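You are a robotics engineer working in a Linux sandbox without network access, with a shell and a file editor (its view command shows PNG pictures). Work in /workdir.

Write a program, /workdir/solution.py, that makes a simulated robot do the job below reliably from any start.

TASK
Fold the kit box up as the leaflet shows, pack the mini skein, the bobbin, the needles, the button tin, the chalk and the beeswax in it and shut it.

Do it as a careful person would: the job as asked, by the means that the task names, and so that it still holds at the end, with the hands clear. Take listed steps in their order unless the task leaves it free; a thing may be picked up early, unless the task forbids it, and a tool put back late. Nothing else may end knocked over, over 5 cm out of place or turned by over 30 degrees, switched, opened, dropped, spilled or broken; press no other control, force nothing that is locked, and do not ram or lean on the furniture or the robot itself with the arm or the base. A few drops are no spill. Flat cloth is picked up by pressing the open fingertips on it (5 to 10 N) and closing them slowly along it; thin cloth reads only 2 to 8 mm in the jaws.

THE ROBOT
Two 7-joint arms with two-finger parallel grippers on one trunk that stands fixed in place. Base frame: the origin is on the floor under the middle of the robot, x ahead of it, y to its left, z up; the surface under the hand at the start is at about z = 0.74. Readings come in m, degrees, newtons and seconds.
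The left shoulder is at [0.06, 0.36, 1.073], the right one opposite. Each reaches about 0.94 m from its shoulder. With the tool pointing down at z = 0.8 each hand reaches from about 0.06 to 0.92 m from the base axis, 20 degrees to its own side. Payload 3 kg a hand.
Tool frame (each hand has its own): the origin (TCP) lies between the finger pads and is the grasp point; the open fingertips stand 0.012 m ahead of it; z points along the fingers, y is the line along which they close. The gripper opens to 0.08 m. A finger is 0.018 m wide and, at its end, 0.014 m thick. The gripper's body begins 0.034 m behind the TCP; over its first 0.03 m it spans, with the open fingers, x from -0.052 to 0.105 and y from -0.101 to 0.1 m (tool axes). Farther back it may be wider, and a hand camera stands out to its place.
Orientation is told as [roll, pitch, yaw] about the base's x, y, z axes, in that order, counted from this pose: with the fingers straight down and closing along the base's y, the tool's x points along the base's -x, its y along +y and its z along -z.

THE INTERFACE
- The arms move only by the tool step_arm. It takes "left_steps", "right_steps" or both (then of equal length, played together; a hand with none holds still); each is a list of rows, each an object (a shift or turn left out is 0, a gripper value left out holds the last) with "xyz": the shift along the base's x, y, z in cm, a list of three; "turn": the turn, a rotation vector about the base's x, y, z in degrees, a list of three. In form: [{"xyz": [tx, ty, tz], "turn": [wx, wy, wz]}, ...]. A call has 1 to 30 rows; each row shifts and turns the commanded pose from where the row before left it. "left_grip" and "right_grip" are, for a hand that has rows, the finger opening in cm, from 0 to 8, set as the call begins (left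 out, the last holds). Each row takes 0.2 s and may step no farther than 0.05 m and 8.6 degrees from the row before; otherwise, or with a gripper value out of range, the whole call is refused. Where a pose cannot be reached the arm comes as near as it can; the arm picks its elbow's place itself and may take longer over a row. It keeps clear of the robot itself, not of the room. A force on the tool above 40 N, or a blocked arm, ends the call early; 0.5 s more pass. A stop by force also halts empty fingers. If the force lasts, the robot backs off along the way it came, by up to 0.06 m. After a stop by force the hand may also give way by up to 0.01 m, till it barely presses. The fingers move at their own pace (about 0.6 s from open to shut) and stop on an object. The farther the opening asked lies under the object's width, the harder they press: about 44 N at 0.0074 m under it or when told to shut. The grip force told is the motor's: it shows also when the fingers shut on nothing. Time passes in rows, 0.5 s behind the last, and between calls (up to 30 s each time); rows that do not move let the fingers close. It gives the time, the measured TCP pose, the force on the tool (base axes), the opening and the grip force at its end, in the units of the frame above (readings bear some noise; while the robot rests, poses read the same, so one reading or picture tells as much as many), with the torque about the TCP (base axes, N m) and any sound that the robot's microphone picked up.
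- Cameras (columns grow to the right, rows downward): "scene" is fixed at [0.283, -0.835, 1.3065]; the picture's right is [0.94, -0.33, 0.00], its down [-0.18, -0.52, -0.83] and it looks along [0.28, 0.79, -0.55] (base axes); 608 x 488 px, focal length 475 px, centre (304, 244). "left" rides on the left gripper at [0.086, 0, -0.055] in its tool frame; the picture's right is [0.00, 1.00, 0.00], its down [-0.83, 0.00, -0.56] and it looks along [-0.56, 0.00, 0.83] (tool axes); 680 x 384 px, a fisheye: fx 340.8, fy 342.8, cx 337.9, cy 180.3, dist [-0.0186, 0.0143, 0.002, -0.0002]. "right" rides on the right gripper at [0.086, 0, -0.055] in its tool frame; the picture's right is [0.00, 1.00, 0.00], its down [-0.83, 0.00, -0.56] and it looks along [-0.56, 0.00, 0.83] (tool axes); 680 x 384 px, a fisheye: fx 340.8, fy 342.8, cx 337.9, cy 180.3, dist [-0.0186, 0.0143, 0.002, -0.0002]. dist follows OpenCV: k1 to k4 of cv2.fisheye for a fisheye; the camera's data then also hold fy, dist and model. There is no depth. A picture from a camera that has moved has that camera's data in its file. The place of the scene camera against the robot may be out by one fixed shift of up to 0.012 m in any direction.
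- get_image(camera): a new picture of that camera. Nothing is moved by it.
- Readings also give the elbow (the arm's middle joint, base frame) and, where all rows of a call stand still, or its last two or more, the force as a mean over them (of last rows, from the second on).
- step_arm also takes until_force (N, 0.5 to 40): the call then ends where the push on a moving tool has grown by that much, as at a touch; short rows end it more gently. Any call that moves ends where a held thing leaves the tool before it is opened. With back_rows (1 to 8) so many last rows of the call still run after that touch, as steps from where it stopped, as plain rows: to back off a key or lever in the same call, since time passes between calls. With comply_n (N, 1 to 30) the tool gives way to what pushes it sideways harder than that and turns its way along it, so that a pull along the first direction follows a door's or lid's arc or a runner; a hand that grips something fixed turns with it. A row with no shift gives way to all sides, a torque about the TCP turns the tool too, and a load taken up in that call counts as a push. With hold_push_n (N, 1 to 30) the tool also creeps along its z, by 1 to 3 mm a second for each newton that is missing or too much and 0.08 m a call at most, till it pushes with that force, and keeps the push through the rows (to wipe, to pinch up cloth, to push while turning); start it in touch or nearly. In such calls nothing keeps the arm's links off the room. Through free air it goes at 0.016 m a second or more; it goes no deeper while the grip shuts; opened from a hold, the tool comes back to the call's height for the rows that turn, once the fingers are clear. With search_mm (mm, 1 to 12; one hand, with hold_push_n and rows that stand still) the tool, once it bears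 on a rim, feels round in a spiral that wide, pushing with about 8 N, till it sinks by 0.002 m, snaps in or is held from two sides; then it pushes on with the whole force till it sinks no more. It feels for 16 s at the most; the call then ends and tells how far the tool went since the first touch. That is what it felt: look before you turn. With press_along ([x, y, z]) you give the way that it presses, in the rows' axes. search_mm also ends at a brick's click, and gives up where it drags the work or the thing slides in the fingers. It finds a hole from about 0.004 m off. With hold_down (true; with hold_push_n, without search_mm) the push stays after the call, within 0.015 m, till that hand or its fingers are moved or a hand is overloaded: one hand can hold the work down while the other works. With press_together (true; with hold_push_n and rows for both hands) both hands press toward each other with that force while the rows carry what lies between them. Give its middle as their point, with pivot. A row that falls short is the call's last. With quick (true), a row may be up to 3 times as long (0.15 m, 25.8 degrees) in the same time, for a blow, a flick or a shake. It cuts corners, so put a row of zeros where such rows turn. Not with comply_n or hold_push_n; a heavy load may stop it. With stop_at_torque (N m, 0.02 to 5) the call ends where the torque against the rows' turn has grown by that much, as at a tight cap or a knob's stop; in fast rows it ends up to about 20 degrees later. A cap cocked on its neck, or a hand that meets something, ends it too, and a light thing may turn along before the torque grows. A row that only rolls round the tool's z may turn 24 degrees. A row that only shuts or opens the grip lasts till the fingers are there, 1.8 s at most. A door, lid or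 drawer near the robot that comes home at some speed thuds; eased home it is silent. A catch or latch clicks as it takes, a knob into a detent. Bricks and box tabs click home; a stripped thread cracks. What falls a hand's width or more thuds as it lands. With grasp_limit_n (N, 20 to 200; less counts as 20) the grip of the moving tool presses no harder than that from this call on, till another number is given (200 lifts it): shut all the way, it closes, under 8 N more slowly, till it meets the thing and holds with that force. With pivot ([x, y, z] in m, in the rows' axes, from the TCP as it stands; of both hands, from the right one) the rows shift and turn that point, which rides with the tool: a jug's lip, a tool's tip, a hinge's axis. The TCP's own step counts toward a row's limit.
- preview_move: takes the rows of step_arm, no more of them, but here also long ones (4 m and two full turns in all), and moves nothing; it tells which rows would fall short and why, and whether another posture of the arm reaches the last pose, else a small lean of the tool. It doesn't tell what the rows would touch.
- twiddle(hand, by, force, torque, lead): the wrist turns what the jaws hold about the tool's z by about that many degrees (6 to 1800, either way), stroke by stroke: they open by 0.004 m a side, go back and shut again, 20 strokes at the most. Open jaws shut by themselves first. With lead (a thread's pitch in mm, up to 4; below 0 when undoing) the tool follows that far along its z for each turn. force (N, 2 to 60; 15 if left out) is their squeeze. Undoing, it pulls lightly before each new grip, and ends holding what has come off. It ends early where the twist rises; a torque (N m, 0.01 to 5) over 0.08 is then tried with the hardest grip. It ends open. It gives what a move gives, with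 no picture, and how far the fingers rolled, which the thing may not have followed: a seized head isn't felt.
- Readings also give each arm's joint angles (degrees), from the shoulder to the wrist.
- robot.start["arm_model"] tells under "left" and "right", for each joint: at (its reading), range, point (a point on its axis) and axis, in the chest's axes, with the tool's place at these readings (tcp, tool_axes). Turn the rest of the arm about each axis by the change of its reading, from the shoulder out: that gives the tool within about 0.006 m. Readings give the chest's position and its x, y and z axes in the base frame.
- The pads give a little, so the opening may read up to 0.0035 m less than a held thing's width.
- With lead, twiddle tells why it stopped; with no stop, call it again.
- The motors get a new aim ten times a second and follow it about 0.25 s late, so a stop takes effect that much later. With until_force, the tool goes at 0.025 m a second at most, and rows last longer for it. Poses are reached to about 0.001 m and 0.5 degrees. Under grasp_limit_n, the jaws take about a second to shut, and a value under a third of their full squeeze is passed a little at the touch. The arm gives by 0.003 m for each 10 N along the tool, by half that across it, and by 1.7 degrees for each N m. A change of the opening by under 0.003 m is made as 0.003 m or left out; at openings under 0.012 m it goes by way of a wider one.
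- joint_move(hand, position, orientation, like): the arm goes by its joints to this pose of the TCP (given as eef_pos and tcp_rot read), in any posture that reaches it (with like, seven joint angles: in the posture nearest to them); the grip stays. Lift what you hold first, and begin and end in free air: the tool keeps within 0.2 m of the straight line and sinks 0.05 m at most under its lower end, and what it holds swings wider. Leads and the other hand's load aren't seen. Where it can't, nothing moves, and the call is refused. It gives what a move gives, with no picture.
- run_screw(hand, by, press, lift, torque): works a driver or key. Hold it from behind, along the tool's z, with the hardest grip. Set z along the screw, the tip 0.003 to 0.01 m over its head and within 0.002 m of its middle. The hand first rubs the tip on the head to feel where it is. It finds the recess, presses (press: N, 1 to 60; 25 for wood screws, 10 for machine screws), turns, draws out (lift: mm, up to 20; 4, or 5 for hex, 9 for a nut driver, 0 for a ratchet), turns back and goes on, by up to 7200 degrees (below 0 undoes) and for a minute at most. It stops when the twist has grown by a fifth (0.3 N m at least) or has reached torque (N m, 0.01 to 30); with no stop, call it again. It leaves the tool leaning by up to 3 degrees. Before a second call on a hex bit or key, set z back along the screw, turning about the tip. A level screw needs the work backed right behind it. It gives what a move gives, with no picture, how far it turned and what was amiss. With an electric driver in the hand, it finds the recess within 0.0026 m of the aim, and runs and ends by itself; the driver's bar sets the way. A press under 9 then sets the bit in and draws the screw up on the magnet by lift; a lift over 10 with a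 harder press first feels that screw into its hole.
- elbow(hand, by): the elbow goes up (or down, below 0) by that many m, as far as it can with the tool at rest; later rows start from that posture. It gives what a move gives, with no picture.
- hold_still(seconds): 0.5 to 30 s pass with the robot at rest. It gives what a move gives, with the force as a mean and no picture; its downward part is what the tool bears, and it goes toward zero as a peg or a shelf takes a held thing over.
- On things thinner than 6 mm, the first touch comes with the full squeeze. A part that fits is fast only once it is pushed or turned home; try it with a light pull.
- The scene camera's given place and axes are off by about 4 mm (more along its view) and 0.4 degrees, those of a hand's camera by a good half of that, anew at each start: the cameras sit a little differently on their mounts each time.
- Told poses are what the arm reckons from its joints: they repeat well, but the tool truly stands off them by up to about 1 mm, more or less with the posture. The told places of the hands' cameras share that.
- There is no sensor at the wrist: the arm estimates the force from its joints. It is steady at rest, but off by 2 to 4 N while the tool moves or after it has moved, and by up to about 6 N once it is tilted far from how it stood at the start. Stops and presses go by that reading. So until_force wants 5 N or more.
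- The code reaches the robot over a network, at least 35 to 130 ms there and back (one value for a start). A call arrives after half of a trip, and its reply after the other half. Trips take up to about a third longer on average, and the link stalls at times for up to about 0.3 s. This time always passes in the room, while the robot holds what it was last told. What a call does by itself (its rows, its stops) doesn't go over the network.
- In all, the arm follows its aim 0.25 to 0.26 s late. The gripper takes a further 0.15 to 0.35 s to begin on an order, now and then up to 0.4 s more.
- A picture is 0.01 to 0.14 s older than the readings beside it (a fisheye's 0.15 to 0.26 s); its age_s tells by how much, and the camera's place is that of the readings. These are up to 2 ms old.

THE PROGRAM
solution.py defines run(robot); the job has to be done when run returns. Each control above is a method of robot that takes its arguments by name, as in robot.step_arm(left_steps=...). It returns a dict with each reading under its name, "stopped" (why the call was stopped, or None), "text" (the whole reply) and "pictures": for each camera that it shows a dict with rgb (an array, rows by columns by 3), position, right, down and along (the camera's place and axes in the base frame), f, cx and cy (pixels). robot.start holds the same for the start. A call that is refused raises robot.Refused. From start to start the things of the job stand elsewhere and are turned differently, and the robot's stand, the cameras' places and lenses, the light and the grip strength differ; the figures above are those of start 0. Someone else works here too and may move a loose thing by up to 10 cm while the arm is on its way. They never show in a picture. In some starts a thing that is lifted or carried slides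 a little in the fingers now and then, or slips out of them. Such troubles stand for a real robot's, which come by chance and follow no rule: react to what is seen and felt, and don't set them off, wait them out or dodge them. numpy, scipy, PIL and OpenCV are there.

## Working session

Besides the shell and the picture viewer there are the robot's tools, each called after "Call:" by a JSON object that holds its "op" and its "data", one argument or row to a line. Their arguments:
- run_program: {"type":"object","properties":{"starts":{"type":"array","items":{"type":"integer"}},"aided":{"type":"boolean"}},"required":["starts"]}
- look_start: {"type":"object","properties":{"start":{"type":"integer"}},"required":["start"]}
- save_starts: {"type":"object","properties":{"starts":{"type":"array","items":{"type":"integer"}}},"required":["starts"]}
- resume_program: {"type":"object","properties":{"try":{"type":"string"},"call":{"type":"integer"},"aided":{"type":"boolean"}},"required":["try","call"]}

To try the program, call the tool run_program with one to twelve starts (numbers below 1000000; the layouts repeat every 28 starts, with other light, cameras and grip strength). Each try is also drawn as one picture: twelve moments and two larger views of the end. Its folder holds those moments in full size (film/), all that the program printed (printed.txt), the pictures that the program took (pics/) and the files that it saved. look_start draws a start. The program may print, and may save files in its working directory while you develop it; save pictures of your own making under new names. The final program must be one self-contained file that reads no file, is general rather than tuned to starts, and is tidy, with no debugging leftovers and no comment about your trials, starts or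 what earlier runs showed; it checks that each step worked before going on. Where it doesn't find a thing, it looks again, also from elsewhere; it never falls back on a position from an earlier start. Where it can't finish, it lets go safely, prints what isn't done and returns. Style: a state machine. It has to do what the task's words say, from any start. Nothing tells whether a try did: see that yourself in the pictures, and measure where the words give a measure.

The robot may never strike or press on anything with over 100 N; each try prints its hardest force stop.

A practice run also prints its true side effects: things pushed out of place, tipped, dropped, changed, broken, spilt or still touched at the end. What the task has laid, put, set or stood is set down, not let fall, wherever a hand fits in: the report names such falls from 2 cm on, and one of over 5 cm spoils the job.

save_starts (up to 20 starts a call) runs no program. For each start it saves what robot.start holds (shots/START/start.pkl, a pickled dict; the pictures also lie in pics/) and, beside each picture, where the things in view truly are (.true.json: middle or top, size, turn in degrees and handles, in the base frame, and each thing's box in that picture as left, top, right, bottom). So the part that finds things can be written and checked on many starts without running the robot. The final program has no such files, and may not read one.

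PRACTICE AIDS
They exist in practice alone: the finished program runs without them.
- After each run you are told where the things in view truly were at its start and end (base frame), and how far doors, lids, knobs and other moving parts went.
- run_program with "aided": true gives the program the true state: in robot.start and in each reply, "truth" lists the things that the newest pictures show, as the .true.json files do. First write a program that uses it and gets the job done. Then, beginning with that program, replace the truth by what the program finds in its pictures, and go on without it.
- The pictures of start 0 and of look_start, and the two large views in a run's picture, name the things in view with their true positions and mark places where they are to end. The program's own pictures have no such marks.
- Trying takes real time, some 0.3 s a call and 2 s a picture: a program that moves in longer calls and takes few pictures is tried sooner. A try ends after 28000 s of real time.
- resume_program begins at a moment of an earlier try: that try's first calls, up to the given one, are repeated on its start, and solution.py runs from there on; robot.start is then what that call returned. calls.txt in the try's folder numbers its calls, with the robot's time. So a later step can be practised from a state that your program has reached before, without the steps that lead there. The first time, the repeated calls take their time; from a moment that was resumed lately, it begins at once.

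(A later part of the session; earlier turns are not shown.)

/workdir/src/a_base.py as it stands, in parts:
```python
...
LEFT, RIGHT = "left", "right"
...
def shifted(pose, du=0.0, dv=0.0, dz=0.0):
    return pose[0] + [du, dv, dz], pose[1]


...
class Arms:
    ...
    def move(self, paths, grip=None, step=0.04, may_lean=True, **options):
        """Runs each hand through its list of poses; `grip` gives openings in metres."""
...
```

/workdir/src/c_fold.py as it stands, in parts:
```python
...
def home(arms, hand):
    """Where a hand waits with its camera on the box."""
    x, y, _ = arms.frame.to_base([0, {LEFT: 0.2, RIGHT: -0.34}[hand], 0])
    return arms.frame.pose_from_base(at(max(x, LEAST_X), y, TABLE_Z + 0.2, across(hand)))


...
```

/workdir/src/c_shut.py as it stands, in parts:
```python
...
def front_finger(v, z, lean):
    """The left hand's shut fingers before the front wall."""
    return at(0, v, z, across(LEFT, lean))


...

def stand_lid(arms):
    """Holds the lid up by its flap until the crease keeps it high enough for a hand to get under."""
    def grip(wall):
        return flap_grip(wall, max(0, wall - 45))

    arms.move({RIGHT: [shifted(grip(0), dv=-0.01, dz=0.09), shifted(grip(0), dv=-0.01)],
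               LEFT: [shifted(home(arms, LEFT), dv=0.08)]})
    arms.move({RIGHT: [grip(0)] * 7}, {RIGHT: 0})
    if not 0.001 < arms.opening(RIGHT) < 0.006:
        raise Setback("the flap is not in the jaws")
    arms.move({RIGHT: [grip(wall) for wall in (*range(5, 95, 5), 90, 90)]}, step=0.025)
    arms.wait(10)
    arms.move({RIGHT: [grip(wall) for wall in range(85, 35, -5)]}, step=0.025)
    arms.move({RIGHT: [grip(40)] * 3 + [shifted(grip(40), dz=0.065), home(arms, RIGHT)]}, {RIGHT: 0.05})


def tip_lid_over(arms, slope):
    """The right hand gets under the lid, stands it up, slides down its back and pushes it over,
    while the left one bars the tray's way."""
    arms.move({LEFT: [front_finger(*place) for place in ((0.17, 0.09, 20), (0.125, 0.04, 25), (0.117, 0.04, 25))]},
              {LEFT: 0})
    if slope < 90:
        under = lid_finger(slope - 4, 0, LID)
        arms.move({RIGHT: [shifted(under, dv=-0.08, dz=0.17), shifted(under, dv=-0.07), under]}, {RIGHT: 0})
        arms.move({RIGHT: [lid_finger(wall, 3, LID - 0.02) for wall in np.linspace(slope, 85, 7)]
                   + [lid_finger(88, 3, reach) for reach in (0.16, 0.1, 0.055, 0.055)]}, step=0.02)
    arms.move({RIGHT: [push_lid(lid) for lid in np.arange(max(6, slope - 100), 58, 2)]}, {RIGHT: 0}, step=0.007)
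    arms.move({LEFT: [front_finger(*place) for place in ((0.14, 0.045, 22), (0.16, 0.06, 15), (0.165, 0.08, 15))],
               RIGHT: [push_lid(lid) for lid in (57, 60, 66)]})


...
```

```bash
cd /workdir && cat src/c_pack.py src/c_plan.py; cat res.py lg.sh mk.sh; ls runs/090_start72; ./lg.sh 090
```

```text
# ----------------------------------------------------------------------------------- packing

HOVER_Z = 0.1
CARRY_Z = 0.035      # clears the things on the table
OVER_WALL_Z = 0.075
GRASP_Z = 0.0065
RELEASE_Z = 0.0125   # the palm just clears the walls
GRASP_MARGIN = 0.009
GENTLE_N, FIRM_N = 20, 200
TURNING_V = HALF_V + 0.09
PUT_YAW = -90
PULL = 0.04
WRIST_RANGE = -195, 105


def bearing(arms, place):
    """The direction from the left shoulder to that (u, v), in the box frame."""
    u, v = place - arms.frame.from_base(arms.chains[LEFT].points[0])[:2]
    return np.degrees(np.arctan2(v, u))


def fly_over(arms, place, yaw):
    """Takes the open left hand over that (u, v), by the joints where the way is long."""
    (tip, rotation), goal = arms.aimed(LEFT), at(*place, HOVER_Z, tool(yaw))
    if np.linalg.norm(tip - goal[0]) > 0.05 or rotation[:, 1] @ goal[1][:, 1] < cosd(30):
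        fly(arms, LEFT, goal)
    arms.move({LEFT: [goal] * 3}, {LEFT: 0.08})


def pick(arms, grasp, width):
    def pose(z):
        return at(*grasp.place, z, tool(grasp.yaw))

    fly_over(arms, grasp.place, grasp.yaw)
    arms.move({LEFT: [pose(0.05), pose(0.03)]}, {LEFT: width + 2 * GRASP_MARGIN}, step=0.02)
    arms.move({LEFT: [pose(grasp.z)]}, step=0.006, until_force=12)
    arms.move({LEFT: [pose(grasp.z)] * 6}, {LEFT: 0}, grasp_limit_n=GENTLE_N)
    if not 0.7 * width < arms.opening(LEFT) < width + 0.008:
        let_go(arms)
        raise Setback("the thing is not squarely in the jaws")


def carry(arms, grasp, u):
    """Takes the thing low over the table to the front wall, turns it there and lifts it."""
    z = CARRY_Z if grasp.place[1] > HALF_V + 0.055 else OVER_WALL_Z
    places = np.linspace(grasp.place, [u, TURNING_V], 4)
    wrist = grasp.yaw - bearing(arms, grasp.place)
    arms.move({LEFT: [at(*place, z, tool(wrist + bearing(arms, place))) for place in places]})
    arms.travel(LEFT, at(u, TURNING_V, z, tool(PUT_YAW)), 0)
    arms.move({LEFT: [at(u, HALF_V + 0.06, OVER_WALL_Z, tool(PUT_YAW))]})


def holds_thing(arms):
    return arms.opening(LEFT) > 0.015 and arms.reply["left_gripper_force"] > GENTLE_N / 4


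def let_go(arms):
    pose = arms.aimed(LEFT)
    arms.move({LEFT: [pose] * 4 + [shifted(pose, dz=HOVER_Z - pose[0][2])]},
              {LEFT: min(0.08, arms.opening(LEFT) + 0.012)}, grasp_limit_n=FIRM_N)


def set_down(arms, z):
    """Lowers the thing to that height, or until it touches, and lets go."""
    pose = arms.aimed(LEFT)
    try:
        arms.move({LEFT: [shifted(pose, dz=z - pose[0][2])]}, step=0.006, until_force=10)
    except Setback:
        if not holds_thing(arms) or arms.pose(LEFT)[0][2] > 0.034:
            raise
    let_go(arms)


def put(arms, slot):
    arms.move({LEFT: [at(*slot, OVER_WALL_Z, tool(PUT_YAW))]})
    arms.move({LEFT: [at(*slot, 0.036, tool(PUT_YAW))]}, until_force=10)
    if not holds_thing(arms):
        raise Setback("the thing has left the jaws")
    set_down(arms, RELEASE_Z)


def put_back(arms):
    """Sets the thing down on the table before the box."""
    (u, v, z), rotation = arms.pose(LEFT)
    arms.move({LEFT: [at(u, v, OVER_WALL_Z, rotation), at(u, TURNING_V, OVER_WALL_Z, rotation)]})
    set_down(arms, GRASP_Z)


def pull_in(arms, thing, yaw, room):
    """Two fingertips go down behind a thing and draw it toward the camera's side at that yaw.
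    They keep within `room` beyond its middle."""
    place, way = arms.frame.from_base([*thing.place, 0])[:2], heading(yaw)
    outline = (thing.outline() - thing.place) @ turn("z", yaw + arms.frame.yaw)[:2, :2]
    outline = np.linspace(outline, np.roll(outline, 1, axis=0), 12).reshape(-1, 2)
    behind = min(room, outline[np.abs(outline[:, 1]) > 0.011, 0].max() + FINGER + 0.006)

    def pose(along, z, lean=-12):
        return at(*place + along * way, z, turn("z", yaw) @ tool(0, lean))

    fly_over(arms, place, yaw)
    arms.move({LEFT: [pose(0, HOVER_Z), pose(behind, 0.06), pose(behind, 0.03)]}, {LEFT: 0.028})
    arms.move({LEFT: [pose(behind, 0.008), pose(behind - PULL - 0.01, 0.008)]}, step=0.006, until_force=12)
    arms.move({LEFT: [pose(behind - PULL, 0.012), pose(behind - PULL, 0.06), pose(-PULL, HOVER_Z, 0)]})


# ---------------------------------------------------------------------------------- planning

WALL_GAP = 0.018     # between the table's end and the room's wall
LEANS_BACK = 0.03    # the leaflet, from its foot to the height of the palm
# The hand's body and its camera from above, at yaw 0.
BODY = np.array([[[-0.052, -0.101], [0.052, 0.101]], [[-0.115, -0.035], [0, 0.035]]])


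def clearance(points, rectangle):
    """How far the nearest point lies outside a rectangle, given by its low and high corner."""
    return np.maximum(rectangle[0] - points, points - rectangle[1]).max(axis=1).min(initial=1)


def outlines(things):
    return np.vstack([np.zeros((0, 2))] + [thing.outline() for thing in things])


class Room(NamedTuple):
    """What a step needs of the box's place."""
    beyond: float     # free on the far side of its middle
    ahead: float      # free on the front's side of its middle
    highest_y: float  # for the arms' reach


SIDES_ROOM = Room(0.23, 0.26, -0.1)
EAR_ROOM = Room(0.195, 0.23, -0.07)
FRONT_ROOM = Room(0.195, 0.275, -0.1)
BACK_ROOM = Room(0.23, 0.143, 0.03)
PACKING_ROOM = Room(0.21, 0.25, -0.11)


def work_place(table, things, room):
    beyond = table.obstacles[np.abs(table.obstacles[:, 1] + 0.2) < 0.35]
    x = max(min(0.5, beyond[:, 0].min(initial=1) - room.beyond), table.edge + 0.135)
    points = outlines(things)
    return Frame(x, min(room.highest_y, points[np.abs(points[:, 0] - x) < 0.2, 1].min(initial=1) - room.ahead))


class Grasp(NamedTuple):
    merit: float
    yaw: float
    z: float
    hand_room: float
    finger_room: float
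    place: object     # (u, v)


def plan_grasp(arms, thing, others, table):
    """The best way to grip a thing, with the room that it leaves the hand and the fingers."""
    kind = KINDS[thing.name]
    place = arms.frame.from_base([*thing.place, 0])[:2]
    corners = np.c_[PANELS["floor"][2], np.zeros(4)]
    tray = arms.frame.to_base(np.linspace(corners, np.roll(corners, 1, axis=0), 30).reshape(-1, 3))[:, :2]
    wall = np.c_[GRID_X, np.full(len(GRID_X), table.end + WALL_GAP)]
    tall, low = np.vstack([table.obstacles + [LEANS_BACK, 0], wall]), np.vstack([tray, outlines(others)])
    reach = kind.width / 2 + GRASP_MARGIN + FINGER_THICK
    fingers = np.array([[[-FINGER, -reach], [FINGER, reach]]])

    def grasp(yaw):
        def room(points, parts):
            return min(clearance((points - thing.place) @ turn("z", yaw + arms.frame.yaw)[:2, :2], part) for part in parts)

        slant = abs(arms.tcp_for(LEFT, at(*place, GRASP_Z, tool(yaw)))[1][2, 1])
        z = max(GRASP_Z if room(tray, BODY) > 0.004 else RELEASE_Z - 0.001, 0.002 + slant * reach)
        hand, finger = room(tall, BODY), room(low, fingers)
        merit = 3 * min(hand, 0.02) + min(finger, 0.012) - z - 0.03 * slant - 2e-5 * abs(yaw - PUT_YAW)
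        return Grasp(merit, yaw, z, hand, finger, place)

    yaws = thing.yaw - arms.frame.yaw + np.arange(-540, 361, kind.symmetry)
    wrist = yaws - bearing(arms, place)
    return max(map(grasp, yaws[(WRIST_RANGE[0] < wrist) & (wrist < WRIST_RANGE[1])]))
# usage: res.py runs/X/state_NNN_name.pkl [extra python lines] -> e.py, builds solution
import sys,zlib,base64,re,os
f=sys.argv[1]; n,name=re.match(r'state_(\d+)_(\w+)\.pkl',os.path.basename(f)).groups()
open('/workdir/e.py','w').write(f"RESUME=({name!r},{base64.b64encode(zlib.compress(open(f,'rb').read()))!r},{int(n)})\n"+'\n'.join(sys.argv[2:])+'\n')
os.system('/workdir/mk.sh e.py'); print('resume at call',int(n))
#!/bin/bash
# short digest of a run's log
f=$(ls -d /workdir/runs/$1*)/log.txt
grep -E '\*\*\*|STOP|\[h' $f | cut -c1-170
grep -E '^===' $f | awk '{print $2}' | uniq -c | awk '{printf "%s:%s ",$2,$1}'; echo
echo "minq $(grep -o 'q=[0-9.]*' $f | grep -v 'q=0.00' | sort | head -3 | tr '\n' ' ') maxF $(grep -oE ' F-?[0-9]+,-?[0-9]+,-?[0-9]+' $f | tr -d F | awk -F, '{print int(sqrt($1*$1+$2*$2+$3*$3))}' | sort -n | tail -3 | tr '\n' ' ') latch calls $(grep -c latch_fron $f)"
#!/bin/bash
cd /workdir; cat src/a_base.py $(ls src/b_*.py src/c_*.py src/d_*.py 2>/dev/null) src/dev.py "$@" > solution.py; python3 -m py_compile solution.py
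calls.txt
film
film.png
log.txt
pics
printed.txt
solution.py
state_000_survey.pkl
state_011_place_blank.pkl
state_020_place_blank.pkl
state_029_place_blank.pkl
state_034_fold_sides.pkl
state_055_fold_sides.pkl
state_078_fold_sides.pkl
state_083_fold_front_ears.pkl
state_111_fold_front_ears.pkl
state_116_fold_front.pkl
state_146_fold_front.pkl
state_151_fold_back_ears.pkl
state_178_fold_back_ears.pkl
state_183_fold_lid.pkl
state_202_fold_lid.pkl
state_207_fold_wings.pkl
state_223_fold_wings.pkl
state_238_fold_wings.pkl
state_258_fold_wings.pkl
state_272_pack.pkl
state_287_pack.pkl
state_302_pack.pkl
state_317_pack.pkl
state_332_pack.pkl
state_339_pack.pkl
state_355_pack.pkl
state_370_pack.pkl
state_379_shut.pkl
state_390_shut.pkl
state_401_shut.pkl
state_412_shut.pkl
state_423_shut.pkl
286s #141 latch_fron L 56,103,11 F-6,3,20 w9.2g14 s-11 [heard: click, click] | -0,-0 y0 WT=80 IW=100 BW=-1
*** Setback while trying to fold the lid's wings: the left hand fell short
*** Setback while trying to shut the lid: the flap is not in the jaws
*** Setback while trying to shut the lid: the flap is not in the jaws
*** Setback while trying to shut the lid: the flap is not in the jaws
*** Setback while trying to shut the lid: the flap is not in the jaws
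*** stopped
*** END  | -0,23 y0 FW=90 RFE=90 WT=80 RS=90 IW=99 LFE=90 LS=90 BW=2 RBE=92 FL=48 LID=-2 LW=96 RW=96 LBE=91
survey:1 place_blank:3 fold_sides:3 fold_front_ears:2 fold_front:2 fold_back_ears:2 fold_lid:2 fold_wings:4 pack:8 shut:5 
minq q=0.87 q=0.93 q=0.94  maxF 25 25 25  latch calls 4
```

```bash
cd /workdir && python3 - <<'E'
p='src/c_shut.py'; s=open(p).read()
s=s.replace('''def stand_lid(arms):
    """Holds''','''def barring():
    """The left hand's way down to where it keeps the tray from sliding."""
    return [front_finger(*place) for place in ((0.17, 0.09, 20), (0.125, 0.04, 25), (0.117, 0.04, 25))]


def stand_lid(arms):
    """Holds''')
s=s.replace('''    arms.move({RIGHT: [shifted(grip(0), dv=-0.01, dz=0.09), shifted(grip(0), dv=-0.01)],
               LEFT: [shifted(home(arms, LEFT), dv=0.08)]})
''','''    arms.move({RIGHT: [shifted(grip(0), dv=-0.01, dz=0.09), shifted(grip(0), dv=-0.01)], LEFT: barring()}, {LEFT: 0})
''')
s=s.replace('''    arms.move({RIGHT: [grip(40)] * 3 + [shifted(grip(40), dz=0.065), home(arms, RIGHT)]}, {RIGHT: 0.05})
''','''    arms.move({RIGHT: [grip(40)] * 3 + [shifted(grip(40), dz=0.065), home(arms, RIGHT)],
               LEFT: [*barring()[::-1], home(arms, LEFT)]}, {RIGHT: 0.05})
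''')
s=s.replace('''    arms.move({LEFT: [front_finger(*place) for place in ((0.17, 0.09, 20), (0.125, 0.04, 25), (0.117, 0.04, 25))]},
              {LEFT: 0})
''','''    arms.move({LEFT: barring()}, {LEFT: 0})
''')
open(p,'w').write(s)
E
printf 'MAXSET=5\n' > e.py; ./mk.sh e.py; python3 v/fake.py 16 17 8 | uniq | head -20; sed -n '/=== fold_wings #207/,/=== fold_wings #238/p' runs/090_start72/log.txt | cut -c1-230
```

```text
  pull chalk 90
The box is folded, packed and shut.
=== layout 16 t=695
  lean [-8. -1.] w 0.03370912528670956 z 0.0065
  lean [15.  0.] w 0.034641016151377546 z 0.0065
The box is folded, packed and shut.
=== layout 17 t=675
  lean [ 7. -2.] w 0.034641016151377546 z 0.0065
The box is folded, packed and shut.
=== layout 8 t=670
=== fold_wings #207
408s #208 go_home L 0,200,200 F-0,-3,-1 s-0 R -0,-340,200 F0,-0,-0 s-0 | -1,1 y-0 
   == track 0.2s #210 (0.571,-0.007,0.1) q=1.00 err 1.4,-1.2,0.1 RS=91/90 LS=90/90 RFE=92/90 LFE=92/90 RBE=92/93 LBE=91/91 FW=86/90 WT=80/80 IW=98/99 BW=1/0 LID=0/-2 RW=1/0 LW=2/1 FL=48/48
412s #211 travel R 140,-461,160 F2,1,-2 s-42 | -1,1 y-0 
414s #212 close_in L -140,-59,160 F0,-1,-1 s2 R 140,-460,160 F0,1,1 s-42 | -1,1 y-0 BW=2
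417s #213 close_in L -109,-259,7 F0,1,1 s12 R 158,-260,8 F-0,0,0 s-44 | -1,1 y-0 
418s #214 close_in L -109,-259,3 F2,-1,0 s12 R 158,-260,4 F-0,-1,-0 s-44 | -1,1 y-0 t1 
420s #215 close_in L -102,-260,3 F-6,-0,2 s12 R 151,-260,4 F5,-1,-0 s-44 | -1,2 y-0 BW=1 LID=-1 LW=0
422s #216 squeeze L -102,-261,3 F-21,3,5 s13 R 148,-262,4 F22,-2,-1 s-43 | -2,0 y-0 t1 LID=0 RW=1
423s #217 squeeze L -102,-262,3 F-23,3,5 s13 R 148,-262,4 F24,-2,-1 s-43 | -2,0 y-0 t1 
428s #218 lift_edge L -94,-264,22 F-19,3,6 s21 [left hand out of reach, approached as far as the arm can: row 18 (row 18: the arm would meet the other arm; short by 0.003 m and 0.0 degrees)] | -1,-1 y-0 t1 RW=40
*** Setback while trying to fold the lid's wings: the left hand fell short
430s #219 back_off L -123,-260,138 F2,-2,-3 s19 R 188,-262,140 F-0,-1,-2 s-44 | 3,-9 y1 BW=2 LID=-2 LW=1 RW=22
432s #220 back_off L -130,-60,158 F-1,-2,-1 s4 R 140,-464,160 F0,-0,1 s-42 | 3,-9 y1 
435s #221 travel L 0,201,200 F-1,-1,-2 s1 | 3,-9 y1 
437s #222 travel R 0,-340,200 F1,1,-1 s-0 | 3,-9 y1 
439s #223 go_home L 0,200,200 F-1,-1,-0 s1 R 0,-340,200 F1,-1,-0 s-0 | 3,-9 y1 
=== fold_wings #223
440s #224 go_home L 0,200,200 F-1,-1,-0 s1 R 0,-340,200 F1,-2,-0 s-0 | 3,-9 y1 
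   == track 0.3s #226 (0.575,-0.017,0.7) q=1.00 err 0.6,-1.0,-0.3 RS=91/90 LS=90/90 RFE=92/90 LFE=92/90 RBE=92/93 LBE=91/91 FW=86/90 WT=80/80 IW=98/99 BW=1/2 LID=0/-2 RW=18/22 LW=2/1 FL=48/48
443s #227 travel R 140,-460,161 F-1,-1,-0 s-42 | -1,1 y0 
445s #228 close_in L -140,-60,160 F-1,-1,-0 s3 R 140,-460,161 F0,0,-0 s-42 | -1,1 y0 
448s #229 close_in L -158,-261,6 F-0,-2,-1 s2 R 158,-260,8 F-0,1,-2 s-44 | -1,1 y0 
450s #230 close_in L -158,-260,6 F-0,-2,-1 s2 R 158,-260,4 F0,-0,-1 s-44 | -1,1 y0 
451s #231 close_in L -158,-260,6 F-1,-2,-1 s2 R 150,-260,4 F0,-1,-2 s-44 | -1,1 y0 
454s #232 run L -115,-261,29 F-7,-1,3 s2 R 151,-261,4 F7,-1,1 s-44 | -1,-0 y0 t1 BW=1 LID=0 LW=2 RW=81
457s #233 run L -76,-261,14 F-5,-1,4 s2 | 0,1 y0 BW=0 LW=1 RW=160
460s #234 run L -76,-261,12 F-6,-2,4 s2 | 0,1 y-1 RW=164
463s #235 run L -76,-261,13 F-5,-0,2 s2 | 0,1 y-1 RBE=92 RW=163
465s #236 run L -130,-260,33 F1,-1,-2 s2 R 150,-259,4 F0,-0,-2 s-44 | 0,2 y-1 RW=96
467s #237 run L -130,-260,110 F-0,2,-0 s2 R 163,-261,114 F0,0,-1 s-44 | 0,2 y-1 
469s #238 run L -141,-59,160 F1,-1,-2 s3 R 140,-460,161 F0,-2,-1 s-42 | 0,2 y-1 
=== fold_wings #238
```

```bash
cd /workdir && cat v/fake.py; grep -n "lift_edge" runs/08[3-9]*/log.txt runs/090*/log.txt | grep -E -- '-26[0-9],' | cut -c1-200; grep -h "fold_wings" -A2 runs/08[3-9]*/log.txt | grep track | cut -c1-60
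```

```text
"""kinematic dry run: python3 v/fake.py layout [layout..]  (v = verbose)"""
import sys,glob,pickle,time; sys.path.insert(0,'/workdir')
exec(''.join(open(f).read() for f in sorted(glob.glob('/workdir/src/[abcd]_*.py'))))
np.set_printoptions(precision=3,suppress=True,linewidth=200)
LAY=pickle.load(open('/workdir/v/layouts.pkl','rb'))
def rod(ax,a):
    K=np.zeros((7,3,3)); K[:,0,1]=-ax[:,2];K[:,0,2]=ax[:,1];K[:,1,0]=ax[:,2];K[:,1,2]=-ax[:,0];K[:,2,0]=-ax[:,1];K[:,2,1]=ax[:,0]
    return np.eye(3)+np.sin(a)[:,None,None]*K+(1-np.cos(a))[:,None,None]*K@K
def cross(a,b): return np.array([a[1]*b[2]-a[2]*b[1],a[2]*b[0]-a[0]*b[2],a[0]*b[1]-a[1]*b[0]])
def fk(c,q):
    T=rod(c.axes/np.linalg.norm(c.axes,axis=1)[:,None],np.radians(q-c.rest)); R=np.eye(3); t=np.zeros(3); P=[];A=[]
    for p,a,j in zip(c.points,c.axes,T):
        P.append(R@p+t);A.append(R@a); t=t+R@(p-j@p); R=R@j
    return R@c.tcp+t,R@c.rotation,np.array(P),np.array(A)
def swv(P):
    d=P[5]-P[1]; l=cross([0,0,1],d); u=cross(d,l); o=P[3]-P[1]
    return np.degrees(np.arctan2(o@l/np.linalg.norm(l),o@u/np.linalg.norm(u)))
def track(c,q,p,R):
    for _ in range(12):
        t,Rt,P,A=fk(c,q); E=R@Rt.T; e=np.r_[p-t,0.15*np.array([E[2,1]-E[1,2],E[0,2]-E[2,0],E[1,0]-E[0,1]])]
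        if np.linalg.norm(e)<2e-4: break
        J=np.r_[np.cross(A,t-P).T,0.3*A.T]
        for _ in range(2):
            dq=np.degrees(J.T@np.linalg.solve(J@J.T+1e-5*np.eye(6),e)); out=(q+dq<c.limits[0])|(q+dq>c.limits[1])
            if not out.any(): break
            J[:,out]=0
        q=np.clip(q+dq*min(1,15/np.abs(dq).max()),*c.limits)
    return q,np.linalg.norm(e),(t,Rt,P,A)
S12=np.linspace(0,1,8)[:,None]
def spheres(k):
    t,R,P,A=k; z=R[:,2]
    parts=((P[3],P[5],0.065),(P[6]-z*0.15,P[6]+z*0.01,0.052),(P[5],P[6]-z*0.107,0.055),(t-z*0.065-R[:,1]*0.07,t-z*0.065+R[:,1]*0.07,0.035),(t-z*0.055+R[:,0]*0.086,t-z*0.08+R[:,0]*0.03,0.022))
    return np.vstack([a+(b-a)*S12 for a,b,r in parts]),np.repeat([r for *_,r in parts],8)
NM=['fore','flange','wrist','hand','cam']
class Fake:
    class Refused(Exception): pass
    def __init__(s,lay):
        s.start=pickle.load(open(f'/workdir/shots/{lay}/start.pkl','rb')); s.c={h:Chain(s.start,h) for h in HANDS}
        s.q={h:np.array(s.start[h+'_joint angles']) for h in HANDS}; s.k={h:fk(s.c[h],s.q[h]) for h in HANDS}
        s.cmd={h:s.k[h][:2] for h in HANDS}; s.w=dict.fromkeys(HANDS,0.08); s.t=0; s.stats={}; s.want=0.003
    def who(s):
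        fr=sys._getframe(2); names=[]
        while fr:
            names.append((fr.f_code.co_name,fr.f_lineno)); fr=fr.f_back
        n=[x for x,_ in names if x not in('step_arm','joint_move','call','move','creep','set_grip','travel','wait','note','<module>','main')]
        st=[x for x in n if x in('survey','place_blank','fold_sides','fold_front_ears','fold_front','fold_back_ears','fold_lid','fold_wings','pack','shut')]
        return (st[-1] if st else '')+'.'+n[0]
    def note(s,w,hs,err):
        d=s.stats.setdefault(w,dict(gap=(9,''),el=0,err={},lim={},sw={}))
        (a,ra),(b,rb)=spheres(s.k[LEFT]),spheres(s.k[RIGHT]); D=np.linalg.norm(a[:,None]-b,axis=2)-ra[:,None]-rb
        i,j=np.unravel_index(D.argmin(),D.shape); d['gap']=min(d['gap'],(D[i,j],NM[i//8]+'/'+NM[j//8])); d['el']=max(d['el'],s.k[LEFT][2][3][1])
        for h in hs:
            m=np.minimum(s.q[h]-s.c[h].limits[0],s.c[h].limits[1]-s.q[h]); d['lim'][h]=min(d['lim'].get(h,(999,0)),(m.min(),m.argmin()+1))
            d['err'][h]=max(d['err'].get(h,0),err.get(h,0)); d['sw'][h]=swv(s.k[h][2])
    def reply(s):
        r=dict(s.start); r.update(stopped=None,text='click',t=s.t)
        for h in HANDS:
            p,R=s.cmd[h]; r[h+'_eef_pos']=p; r[h+'_tcp_rot']=Rotation.from_matrix(R@DOWN).as_euler('xyz',degrees=True); r[h+'_joint angles']=s.q[h]
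            r[h+'_gripper_width']=s.w[h]; r[h+'_gripper_force']=20; r[h+'_ft_force']=[-25*OWN_SIDE[h],0,0]
        return r
    def step_arm(s,**a):
        hs=[h for h in HANDS if h+'_steps' in a]; w=s.who()
        assert len({len(a[h+'_steps']) for h in hs})==1 and len(a[hs[0]+'_steps'])<=30
        for h in HANDS:
            if h+'_grip' in a:
                assert 0<=a[h+'_grip']<=8.0001,a[h+'_grip']
                s.w[h]=a[h+'_grip']/100
                if s.w[h]<0.006: s.w[h]=0.009 if 'front' in w.split('.')[1] and h==LEFT else s.want if w.endswith('pick') else 0.003
        for k in range(len(a[hs[0]+'_steps'])):
            err={}; s.t+=0.2
            for h in hs:
                row=a[h+'_steps'][k]; assert np.linalg.norm(row['xyz'])<=5 and np.linalg.norm(row['turn'])<=8.6
                s.cmd[h]=s.cmd[h][0]+np.array(row['xyz'])/100,Rotation.from_rotvec(row['turn'],degrees=True).as_matrix()@s.cmd[h][1]
                s.q[h],err[h],s.k[h]=track(s.c[h],s.q[h],*s.cmd[h])
            s.note(w,hs,err)
        if 'c' in sys.argv: print(w,' '.join(f'{h[0]} s{swv(s.k[h][2]):.0f}' for h in hs))
        s.t+=0.6; return s.reply()
    def joint_move(s,hand,position,orientation,like):
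        s.cmd[hand]=np.array(position),turn('xyz',orientation)@DOWN; w=s.who(); q0=s.q[hand]
        for f in np.linspace(0,1,10):
            s.q[hand]=q0+(np.array(like)-q0)*f; s.k[hand]=fk(s.c[hand],s.q[hand]); s.note(w+'*',[hand],{})
        s.t+=2.5; return s.reply()
    def hold_still(s,seconds): s.t+=seconds; return s.reply()
    def get_image(s,camera): r=s.reply(); return r
class FakeEyes(Eyes):
    def picture(s,h): return None
    def survey(s):
        s.overlook(); L=LAY[s.lay]; s.box=Box(Frame(*L['frame']),{}); s.arms.frame=s.box.frame

        go_home(s.arms); s.table=Table.__new__(Table); s.table.__dict__=L['table']; s.true={t[0]:Thing(*t) for t in L['things']}; s.note_things([]); s.arms.turning_y=s.table.end-0.15
    def note_things(s,p): s.things.update({n:t for n,t in s.true.items() if n not in J.packed}); return dict(s.true)
    def track_box(s,p,d=()): s.box=Box(s.arms.frame,s.box.angles); return True
Eyes=FakeEyes
def check(s): s.eyes.find_box()
Job.take_stock=check
_pick=pick; _pull=pull_in
def pick(arms,g,width):
    arms.robot.want=width; _pick(arms,g,width); R=arms.aimed(LEFT)[1]
    if R[2,2]>-0.999: print('  lean',np.degrees(np.arcsin(R[2,:2])).round(),'w',width,'z',arms.aimed(LEFT)[0][2].round(4))
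def pull_in(arms,thing,yaw,room): _pull(arms,thing,yaw,room); J.eyes.true[thing.name]=thing._replace(place=thing.place-PULL*heading(yaw)); print('  pull',thing.name,yaw)
_solve=Chain.solve
def solve(s,t,R,sw):
    q=_solve(s,t,R,sw)
    if q is None: print('  NOSOL',t,Rotation.from_matrix(R@DOWN).as_euler('xyz',degrees=True),sw)
    return q
Chain.solve=solve
_eased=Chain.eased; EAS={}
def eased(s,tip,R):
    R2=_eased(s,tip,R); a=np.degrees(Rotation.from_matrix(R2@R.T).magnitude())
    if a>0.5:
        fr=sys._getframe(1)
        while fr.f_code.co_name in ('tcp_for','rows','move','travel','creep','set_grip','fly','eased','<listcomp>','<dictcomp>'): fr=fr.f_back
        k=(fr.f_code.co_name,'L' if s.points[0][1]>0 else 'R',round(tip[2]-TABLE_Z,2)); EAS[k]=max(EAS.get(k,0),round(a))
    return R2
Chain.eased=eased
def main():
    global J
    for lay in [int(x) for x in sys.argv[1:] if x.isdigit()]:
        r=Fake(lay); FakeEyes.lay=lay; J=Job(r); J.run(J.survey); print(f'=== layout {lay} t={r.t:.0f}')
        for w,d in r.stats.items():
            bad=d['gap'][0]<(0.006 if 'wings.lift' in w else 0.02) or d['el']>0.42 or max(d['err'].values())>0.001 or min(d['lim'].values())[0]<2.5
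            if bad or 'v' in sys.argv:
                print(f"  {w:32s} gap {d['gap'][0]*1e3:.0f} {d['gap'][1]} el {d['el']:.2f} "+' '.join(f"{h[0].upper()}: q{d['lim'][h][1]} {d['lim'][h][0]:.0f} e{d['err'][h]*1e3:.0f} s{d['sw'][h]:.0f}" for h in d['lim']))
main()
if 'e' in sys.argv: print(*[f'{k[0]} {k[1]} z{k[2]} {v}' for k,v in sorted(EAS.items())],sep='; ')
runs/085_start31/log.txt:223:423s #227 lift_edge L -84,-263,34 F-15,1,13 s25 | -1,3 y-0 BW=0 RW=60
runs/085_start31/log.txt:224:428s #228 lift_edge L -155,-260,6 F-1,-2,1 s2 R 150,-259,4 F-0,-3,0 s-43 | -0,5 y-0 RW=28
runs/085_start31/log.txt:243:471s #247 lift_edge R 83,-260,32 F13,-4,12 s-46 | -1,1 y1 RW=102 LW=60
runs/085_start31/log.txt:244:475s #248 lift_edge R 155,-259,6 F1,-2,0 s-37 L -106,-261,2 F-0,-3,4 s5 | 0,2 y1 RW=97 LW=27
runs/090_start72/log.txt:212:428s #218 lift_edge L -94,-264,22 F-19,3,6 s21 [left hand out of reach, approached as far as the arm can: row 18 (row 18: the arm would meet the other arm; short by 0.003 
runs/090_start72/log.txt:245:496s #250 lift_edge R 83,-261,33 F14,-2,10 s12 | 1,0 y-0 LID=0 LW=60 RW=99
runs/090_start72/log.txt:246:500s #251 lift_edge R 155,-260,7 F0,1,-1 s29 L -106,-260,2 F1,-2,4 s-1 | 1,1 y-0 LW=27 RW=96
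   == track 0.3s #220 (0.480,0.028,1.4) q=0.99 err 0.3,-3.7,
```

```bash
cd /workdir && for L in 3 16 0 1 19 17; do python3 v/fake.py $L v | grep -E "wings\.(lift|squeeze|run)|layout"; done
```

```text
=== layout 3 t=677
  fold_wings.squeeze               gap 32 hand/cam el 0.15 L: q7 36 e0 s6 R: q2 33 e0 s-56
  fold_wings.lift_edge             gap 7 hand/cam el 0.18 L: q7 36 e0 s6 R: q2 34 e0 s-40
  fold_wings.run                   gap 37 flange/cam el 0.28 L: q4 33 e0 s2 R: q2 38 e0 s-45
=== layout 16 t=695
  fold_wings.squeeze               gap 32 hand/cam el 0.13 L: q2 41 e0 s-1 R: q2 30 e0 s-56
  fold_wings.lift_edge             gap 7 hand/cam el 0.14 L: q2 37 e0 s-1 R: q2 30 e0 s-40
  fold_wings.run                   gap 29 flange/fore el 0.25 L: q2 37 e0 s3 R: q2 32 e0 s-44
=== layout 0 t=690
  fold_wings.squeeze               gap 32 hand/cam el 0.15 L: q2 46 e0 s1 R: q2 29 e0 s-56
  fold_wings.lift_edge             gap 7 hand/cam el 0.17 L: q2 41 e0 s1 R: q2 30 e0 s-40
  fold_wings.run                   gap 37 flange/fore el 0.27 L: q2 43 e0 s2 R: q2 32 e0 s-44
=== layout 1 t=677
  fold_wings.squeeze               gap 32 hand/cam el 0.15 L: q2 45 e0 s1 R: q2 29 e0 s-56
  fold_wings.lift_edge             gap 7 hand/cam el 0.17 L: q2 41 e0 s1 R: q2 30 e0 s-40
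  fold_wings.run                   gap 37 flange/fore el 0.27 L: q2 43 e0 s2 R: q2 32 e0 s-44
=== layout 19 t=677
  fold_wings.squeeze               gap 32 hand/cam el 0.15 L: q2 46 e0 s1 R: q2 29 e0 s-56
  fold_wings.lift_edge             gap 7 hand/cam el 0.17 L: q2 41 e0 s1 R: q2 30 e0 s-40
  fold_wings.run                   gap 37 flange/fore el 0.27 L: q2 43 e0 s2 R: q2 32 e0 s-44
=== layout 17 t=675
  fold_wings.squeeze               gap 32 hand/cam el 0.15 L: q7 21 e0 s12 R: q2 37 e0 s-54
  fold_wings.lift_edge             gap 7 hand/cam el 0.18 L: q7 21 e0 s12 R: q4 30 e0 s-39
  fold_wings.run                   gap 37 flange/cam el 0.30 L: q7 20 e0 s-2 R: q4 33 e0 s-47
```

```bash
cd /workdir && sed -e "s/i,j=np.unravel_index(D.argmin(),D.shape);/D[24:,24:]=9; i,j=np.unravel_index(D.argmin(),D.shape);/" v/fake.py > v/fake2.py && for sw in 45 55 65; do sed -i "s/\[WING_V, 0\], \[-[0-9]*, -25\]/[WING_V, 0], [-$sw, -25]/" src/c_fold.py; echo sw $sw; for L in 3 16 17; do python3 v/fake2.py $L v | grep -E "wings\.(lift|close_in |run)"; done; done; sed -i "s/\[WING_V, 0\], \[-[0-9]*, -25\]/[WING_V, 0], [-45, -25]/" src/c_fold.py
```

```text
sw 45
  fold_wings.close_in              gap 73 flange/hand el 0.34 L: q4 25 e0 s6 R: q2 32 e0 s-56
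  fold_wings.lift_edge             gap 22 flange/hand el 0.18 L: q7 36 e0 s6 R: q2 34 e0 s-40
  fold_wings.run                   gap 37 flange/cam el 0.28 L: q4 33 e0 s2 R: q2 38 e0 s-45
  fold_wings.close_in              gap 67 wrist/fore el 0.32 L: q4 41 e0 s-1 R: q2 29 e0 s-56
  fold_wings.lift_edge             gap 22 flange/hand el 0.14 L: q2 37 e0 s-1 R: q2 30 e0 s-40
  fold_wings.run                   gap 29 flange/fore el 0.25 L: q2 37 e0 s3 R: q2 32 e0 s-44
  fold_wings.close_in              gap 73 flange/hand el 0.36 L: q4 15 e0 s12 R: q4 35 e0 s-54
  fold_wings.lift_edge             gap 22 flange/hand el 0.18 L: q7 21 e0 s12 R: q4 30 e0 s-39
  fold_wings.run                   gap 37 flange/cam el 0.30 L: q7 20 e0 s-2 R: q4 33 e0 s-47
sw 55
  fold_wings.close_in              gap 73 flange/hand el 0.34 L: q4 25 e0 s6 R: q2 25 e0 s-65
  fold_wings.lift_edge             gap 22 flange/hand el 0.18 L: q7 36 e0 s6 R: q2 26 e0 s-52
  fold_wings.run                   gap 37 flange/cam el 0.28 L: q4 33 e0 s2 R: q2 30 e0 s-57
  fold_wings.close_in              gap 70 wrist/fore el 0.32 L: q4 41 e0 s-1 R: q2 22 e0 s-65
  fold_wings.lift_edge             gap 22 flange/hand el 0.14 L: q2 37 e0 s-1 R: q2 23 e0 s-51
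  fold_wings.run                   gap 37 flange/cam el 0.25 L: q2 37 e0 s3 R: q2 25 e0 s-56
  fold_wings.close_in              gap 73 flange/hand el 0.36 L: q4 15 e0 s12 R: q2 29 e0 s-63
  fold_wings.lift_edge             gap 22 flange/hand el 0.18 L: q7 21 e0 s12 R: q4 29 e0 s-52
  fold_wings.run                   gap 37 flange/cam el 0.30 L: q7 20 e0 s-2 R: q4 34 e0 s-60
sw 65
  fold_wings.close_in              gap 73 flange/hand el 0.34 L: q4 25 e0 s6 R: q2 18 e0 s-73
  fold_wings.lift_edge             gap 22 flange/hand el 0.18 L: q7 36 e0 s6 R: q2 18 e0 s-64
  fold_wings.run                   gap 37 flange/cam el 0.28 L: q4 33 e0 s2 R: q2 22 e0 s-69
  fold_wings.close_in              gap 72 wrist/fore el 0.32 L: q4 41 e0 s-1 R: q2 15 e0 s-74
  fold_wings.lift_edge             gap 22 flange/hand el 0.14 L: q2 37 e0 s-1 R: q2 16 e0 s-63
  fold_wings.run                   gap 37 flange/cam el 0.25 L: q2 37 e0 s3 R: q2 18 e0 s-67
  fold_wings.close_in              gap 73 flange/hand el 0.36 L: q4 15 e0 s12 R: q2 21 e0 s-72
  fold_wings.lift_edge             gap 22 flange/hand el 0.18 L: q7 21 e0 s12 R: q2 22 e0 s-65
  fold_wings.run                   gap 37 flange/cam el 0.30 L: q7 20 e0 s-2 R: q2 26 e0 s-71
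```

```bash
cd /workdir && sed -n '/=== fold_wings #238/,/=== fold_wings #258/p' runs/090_start72/log.txt | cut -c1-150; sed -n 215,250p runs/085_start31/log.txt | cut -c1-120
```

```text
=== fold_wings #238
472s #239 travel L 0,200,200 F-1,-2,-1 s0 | 0,2 y-1 
474s #240 travel R -0,-340,200 F1,1,-1 s-0 | 0,2 y-1 
476s #241 go_home L -0,200,200 F-2,-3,-0 s0 R 0,-340,200 F1,2,-1 s-0 | 0,2 y-1 
   == track 0.2s #243 (0.576,-0.016,0.3) q=1.00 err 1.2,-1.2,0.3 RS=91/90 LS=90/90 RFE=92/90 LFE=92/90 RBE=92/92 LBE=91/91 FW=86/90 WT=80/80 IW=98/99 
479s #244 travel R 140,-460,160 F2,1,-1 s-42 | -1,1 y-0 
481s #245 close_in L -140,-60,160 F1,0,-1 s3 R 140,-460,160 F-0,1,0 s-42 | -1,1 y-0 
484s #246 close_in R 109,-260,7 F0,-1,-3 s-53 L -115,-260,5 F-2,-1,-1 s-1 | -1,1 y-0 
485s #247 close_in R 109,-260,4 F1,-1,2 s-53 L -115,-260,3 F0,-2,1 s-1 | -1,1 y-0 
487s #248 close_in R 101,-261,4 F3,-1,2 s-52 L -108,-260,3 F-3,-1,1 s-1 | -1,1 y-0 LID=-1
489s #249 squeeze R 99,-262,3 F24,-1,-1 s-52 L -109,-263,2 F-24,1,7 s-1 | -3,-1 y-0 LW=0 RW=98
496s #250 lift_edge R 83,-261,33 F14,-2,10 s12 | 1,0 y-0 LID=0 LW=60 RW=99
500s #251 lift_edge R 155,-260,7 F0,1,-1 s29 L -106,-260,2 F1,-2,4 s-1 | 1,1 y-0 LW=27 RW=96
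503s #252 run R 113,-260,29 F6,-0,4 s27 L -108,-261,2 F-5,-2,4 s-1 | -2,1 y-0 LW=82
506s #253 run R 76,-259,14 F6,0,2 s25 | -2,2 y1 BW=1 FL=47 LID=-1 LW=161 RW=102
509s #254 run R 75,-259,13 F6,1,2 s25 | -2,2 y1 LW=162
512s #255 run R 75,-259,13 F6,1,2 s25 | -2,2 y1 LW=163 RW=101
514s #256 run R 130,-260,33 F1,1,-1 s27 L -107,-260,2 F0,-1,5 s-1 | -0,2 y-0 LW=96 RW=96
516s #257 run R 129,-260,110 F-2,-1,-1 s27 L -120,-260,111 F-0,-1,0 s-1 | -0,2 y-0 
519s #258 run L -140,-60,160 F-1,-3,-0 s11 R 139,-459,160 F1,-0,-1 s22 | -0,2 y-0 
=== fold_wings #258
405s #218 go_home L 0,200,200 F-1,-0,-0 s1 R -0,-340,200 F2,-1,1 s0 | -0,4 y-0 
   == track 0.3s #220 (0.480,0.028,1.4) q=0.99 err 0.3,-3.7,0.4 RS=90/90 LS=90/90 RFE=91/90 LFE=92/90 RBE=93/94 LBE=91/8
408s #221 travel R 140,-460,160 F0,-1,-0 s-42 | -0,4 y-0 
410s #222 close_in L -141,-60,160 F-1,-0,0 s1 R 140,-459,160 F0,-1,-0 s-42 | -0,4 y-0 BW=2
413s #223 close_in L -109,-259,7 F-2,-1,2 s13 R 159,-260,9 F1,-2,0 s-43 | -0,4 y-0 t1 
415s #224 close_in L -109,-259,5 F-2,1,5 s13 R 158,-260,4 F0,-2,0 s-43 | -0,4 y-0 t1 
416s #225 close_in L -104,-260,4 F-8,2,6 s14 R 150,-260,5 F3,-2,-1 s-42 | -0,4 y-0 t1 BW=1 RW=0
419s #226 squeeze L -104,-261,4 F-26,7,9 s14 R 148,-261,4 F23,-3,2 s-42 | 1,3 y-0 t1 RW=1 LW=0
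423s #227 lift_edge L -84,-263,34 F-15,1,13 s25 | -1,3 y-0 BW=0 RW=60
428s #228 lift_edge L -155,-260,6 F-1,-2,1 s2 R 150,-259,4 F-0,-3,0 s-43 | -0,5 y-0 RW=28
430s #229 run L -114,-262,29 F-6,-2,5 s2 R 150,-260,3 F7,-2,3 s-42 | 1,4 y-0 RW=84
433s #230 run L -76,-261,13 F-5,-1,5 s2 | 1,5 y-0 RW=164
436s #231 run L -76,-261,13 F-5,-1,5 s2 | 1,5 y-0 
439s #232 run L -75,-261,13 F-5,-2,5 s2 | 1,5 y-0 RW=165
441s #233 run L -130,-260,33 F-0,-1,1 s2 R 150,-260,3 F-0,-2,0 s-43 | 1,5 y-0 RW=97
442s #234 run L -130,-260,110 F-0,-0,-1 s2 R 163,-259,114 F1,-1,0 s-43 | 1,5 y-0 
445s #235 run L -141,-60,160 F-1,-2,1 s1 R 140,-460,160 F2,-1,-0 s-42 | 1,5 y-0 
=== fold_wings #235
448s #236 travel L 0,201,200 F-1,-1,-0 s0 | 1,5 y-0 
450s #237 travel R -0,-340,200 F2,-2,-0 s0 | 1,5 y-0 
452s #238 go_home L 0,200,200 F-1,-1,1 s0 R 0,-340,200 F2,-2,-0 s0 | 1,5 y-0 
   == track 0.3s #240 (0.481,0.030,1.1) q=0.99 err -0.2,-3.2,0.1 RS=91/90 LS=89/90 RFE=91/90 LFE=92/90 RBE=93/94 LBE=91/
456s #241 travel R 140,-461,160 F2,-1,-2 s-42 | 0,3 y-0 
458s #242 close_in L -141,-60,160 F-1,-1,1 s1 R 140,-460,160 F2,-1,-2 s-42 | 0,3 y-0 
461s #243 close_in R 109,-260,7 F1,-0,-1 s-53 L -115,-260,5 F-2,0,1 s5 | 0,3 y-0 
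462s #244 close_in R 109,-261,4 F1,-1,-1 s-53 L -115,-259,3 F-1,0,1 s5 | 0,3 y-0 
464s #245 close_in R 102,-261,3 F6,-2,0 s-53 L -109,-260,2 F-5,-1,1 s5 | -1,3 y-0 
466s #246 squeeze R 100,-262,3 F27,-3,0 s-52 L -110,-263,2 F-25,2,8 s6 | -3,1 y-0 RW=100
471s #247 lift_edge R 83,-260,32 F13,-4,12 s-46 | -1,1 y1 RW=102 LW=60
475s #248 lift_edge R 155,-259,6 F1,-2,0 s-37 L -106,-261,2 F-0,-3,4 s5 | 0,2 y1 RW=97 LW=27
477s #249 run R 113,-260,30 F6,-0,2 s-35 L -108,-261,2 F-6,-0,5 s5 | 0,2 y-0 LW=85
480s #250 run R 76,-259,13 F6,-1,3 s-33 | 0,2 y-0 LW=162
483s #251 run R 76,-259,13 F6,-1,3 s-33 | 0,2 y-0 
486s #252 run R 76,-259,13 F6,-1,3 s-33 | 0,2 y-0 
489s #253 run R 130,-259,33 F1,-1,-1 s-36 L -107,-261,2 F-2,-1,5 s5 | 1,2 y-0 LW=96
490s #254 run R 129,-260,110 F3,-1,-1 s-35 L -120,-260,111 F-0,-1,1 s5 | 1,2 y-0 
```

```bash
cd /workdir && sed -i "s/\[WING_V, 0\], \[-45, -25\]/[WING_V, 0], [-55, -25]/" src/c_fold.py && ./mk.sh e.py && python3 v/fake.py 0 17 8 | uniq | head -20
```

```text
  pull needles 90
The box is folded, packed and shut.
=== layout 0 t=690
  lean [-8. -1.] w 0.03370912528670956 z 0.0065
  lean [15.  0.] w 0.034641016151377546 z 0.0065
The box is folded, packed and shut.
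=== layout 17 t=675
  lean [ 7. -2.] w 0.034641016151377546 z 0.0065
The box is folded, packed and shut.
=== layout 8 t=670
```

Call:
{"op": "run_program", "data": {
  "starts": [101],
  "aided": true
}}

```text
start 101: the program ran to its end; ended at 755 s after 411 calls; force stops 1, the hardest at 40 N; side effects: none; picture: runs/091_start101/film.png
truly, at the start (base frame, m): kit box middle [0.39, -0.028, 0.741], turned 180.0 degrees; mini skein middle [0.378, 0.307, 0.75], turned -179.0 degrees; kit box inside top [0.39, -0.029, 0.743], turned 180.0 degrees; bobbin middle [0.335, 0.394, 0.75], turned 33.0 degrees; needles middle [0.418, 0.424, 0.748], turned 176.0 degrees; button tin middle [0.512, 0.305, 0.749], turned -69.0 degrees; chalk middle [0.543, 0.21, 0.748], turned -179.0 degrees; beeswax middle [0.298, 0.285, 0.748], turned 73.0 degrees; kit box left front ear middle [0.519, 0.104, 0.741], turned to -0.0 degrees (shut 90.0, open 0.0); kit box front wall middle [0.391, 0.106, 0.741], turned to -0.0 degrees (shut 90.0, open 0.0); kit box left side middle [0.518, -0.028, 0.741], turned to 0.0 degrees (shut 90.0, open 0.0); kit box wall top middle [0.391, 0.136, 0.741], turned to -0.0 degrees (shut 90.0, open 0.0); kit box inner wall middle [0.391, 0.165, 0.741], turned to 0.0 degrees (shut 90.0, open 0.0); kit box right front ear middle [0.263, 0.106, 0.741], turned to -0.0 degrees (shut 90.0, open 0.0); kit box left back ear middle [0.518, -0.161, 0.741], turned to 0.0 degrees (shut 90.0, open 0.0); kit box right side middle [0.262, -0.027, 0.741], turned to 0.0 degrees (shut 90.0, open 0.0)
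truly, at the end (base frame, m): kit box middle [0.421, -0.041, 0.741], turned 179.0 degrees; mini skein middle [0.458, -0.101, 0.753], turned 179.0 degrees; kit box inside top [0.42, -0.043, 0.743], turned 179.0 degrees; bobbin middle [0.381, 0.035, 0.753], turned 120.0 degrees; needles middle [0.381, -0.09, 0.751], turned -1.0 degrees; button tin middle [0.378, -0.016, 0.752], turned -73.0 degrees; chalk middle [0.458, -0.032, 0.751], turned 179.0 degrees; beeswax middle [0.459, 0.024, 0.751], turned -1.0 degrees; kit box lid flap middle [0.412, -0.417, 0.78], turned to 46.1 degrees (shut 90.0, open 0.0); kit box wall top middle [0.423, 0.063, 0.795], turned to 81.4 degrees (shut 90.0, open 0.0); kit box front wall middle [0.423, 0.066, 0.768], turned to 89.5 degrees (shut 90.0, open 0.0); kit box inner wall middle [0.423, 0.059, 0.769], turned to 97.7 degrees (shut 90.0, open 0.0); kit box left lid wing middle [0.51, -0.306, 0.776], turned to 96.0 degrees (shut 90.0, open 0.0); kit box lid middle [0.415, -0.301, 0.755], turned to -1.6 degrees (shut 90.0, open 0.0); kit box right lid wing middle [0.32, -0.301, 0.776], turned to 95.9 degrees (shut 90.0, open 0.0); kit box right side middle [0.319, -0.039, 0.768], turned to 89.5 degrees (shut 90.0, open 0.0)
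truly, parts that move: kit box left front ear turns from 90 (shut) to 0 (open) degrees: -0 at the start, -27.8 to 158 on the way, 89.6 at the end; kit box front wall turns from 90 (shut) to 0 (open) degrees: -0 at the start, -0.4 to 90.9 on the way, 89.5 at the end; kit box left side turns from 90 (shut) to 0 (open) degrees: 0 at the start, 0 to 147.7 on the way, 89.9 at the end; kit box wall top turns from 90 (shut) to 0 (open) degrees: -0 at the start, -0.1 to 97.7 on the way, 81.4 at the end; kit box inner wall turns from 90 (shut) to 0 (open) degrees: 0 at the start, 0 to 108.7 on the way, 97.7 at the end; kit box right front ear turns from 90 (shut) to 0 (open) degrees: -0 at the start, -27.8 to 159.1 on the way, 89.6 at the end; kit box left back ear turns from 90 (shut) to 0 (open) degrees: 0 at the start, -27.8 to 159.6 on the way, 90.4 at the end; kit box right side turns from 90 (shut) to 0 (open) degrees: 0 at the start, 0 to 148.1 on the way, 89.5 at the end
Setback while trying to lay the flat box where the hands can work on it: stopped in row 10 (left hand): the force on the tool passed its limit at 40 N (the readings are from after the stop); the commanded pose is now the measured one
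Setback while trying to shut the lid: the right hand fell short
Setback while trying to shut the lid: the right hand fell short
Setback while trying to shut the lid: the right hand fell short
Setback while trying to shut the lid: the right hand fell short
stopped
END  | 1,8 y-0 LFE=90 FW=90 LS=90 WT=81 IW=98 RFE=90 LBE=90 RS=90 RBE=90 BW=1 RW=96 LID=-2 FL=46 LW=96
```

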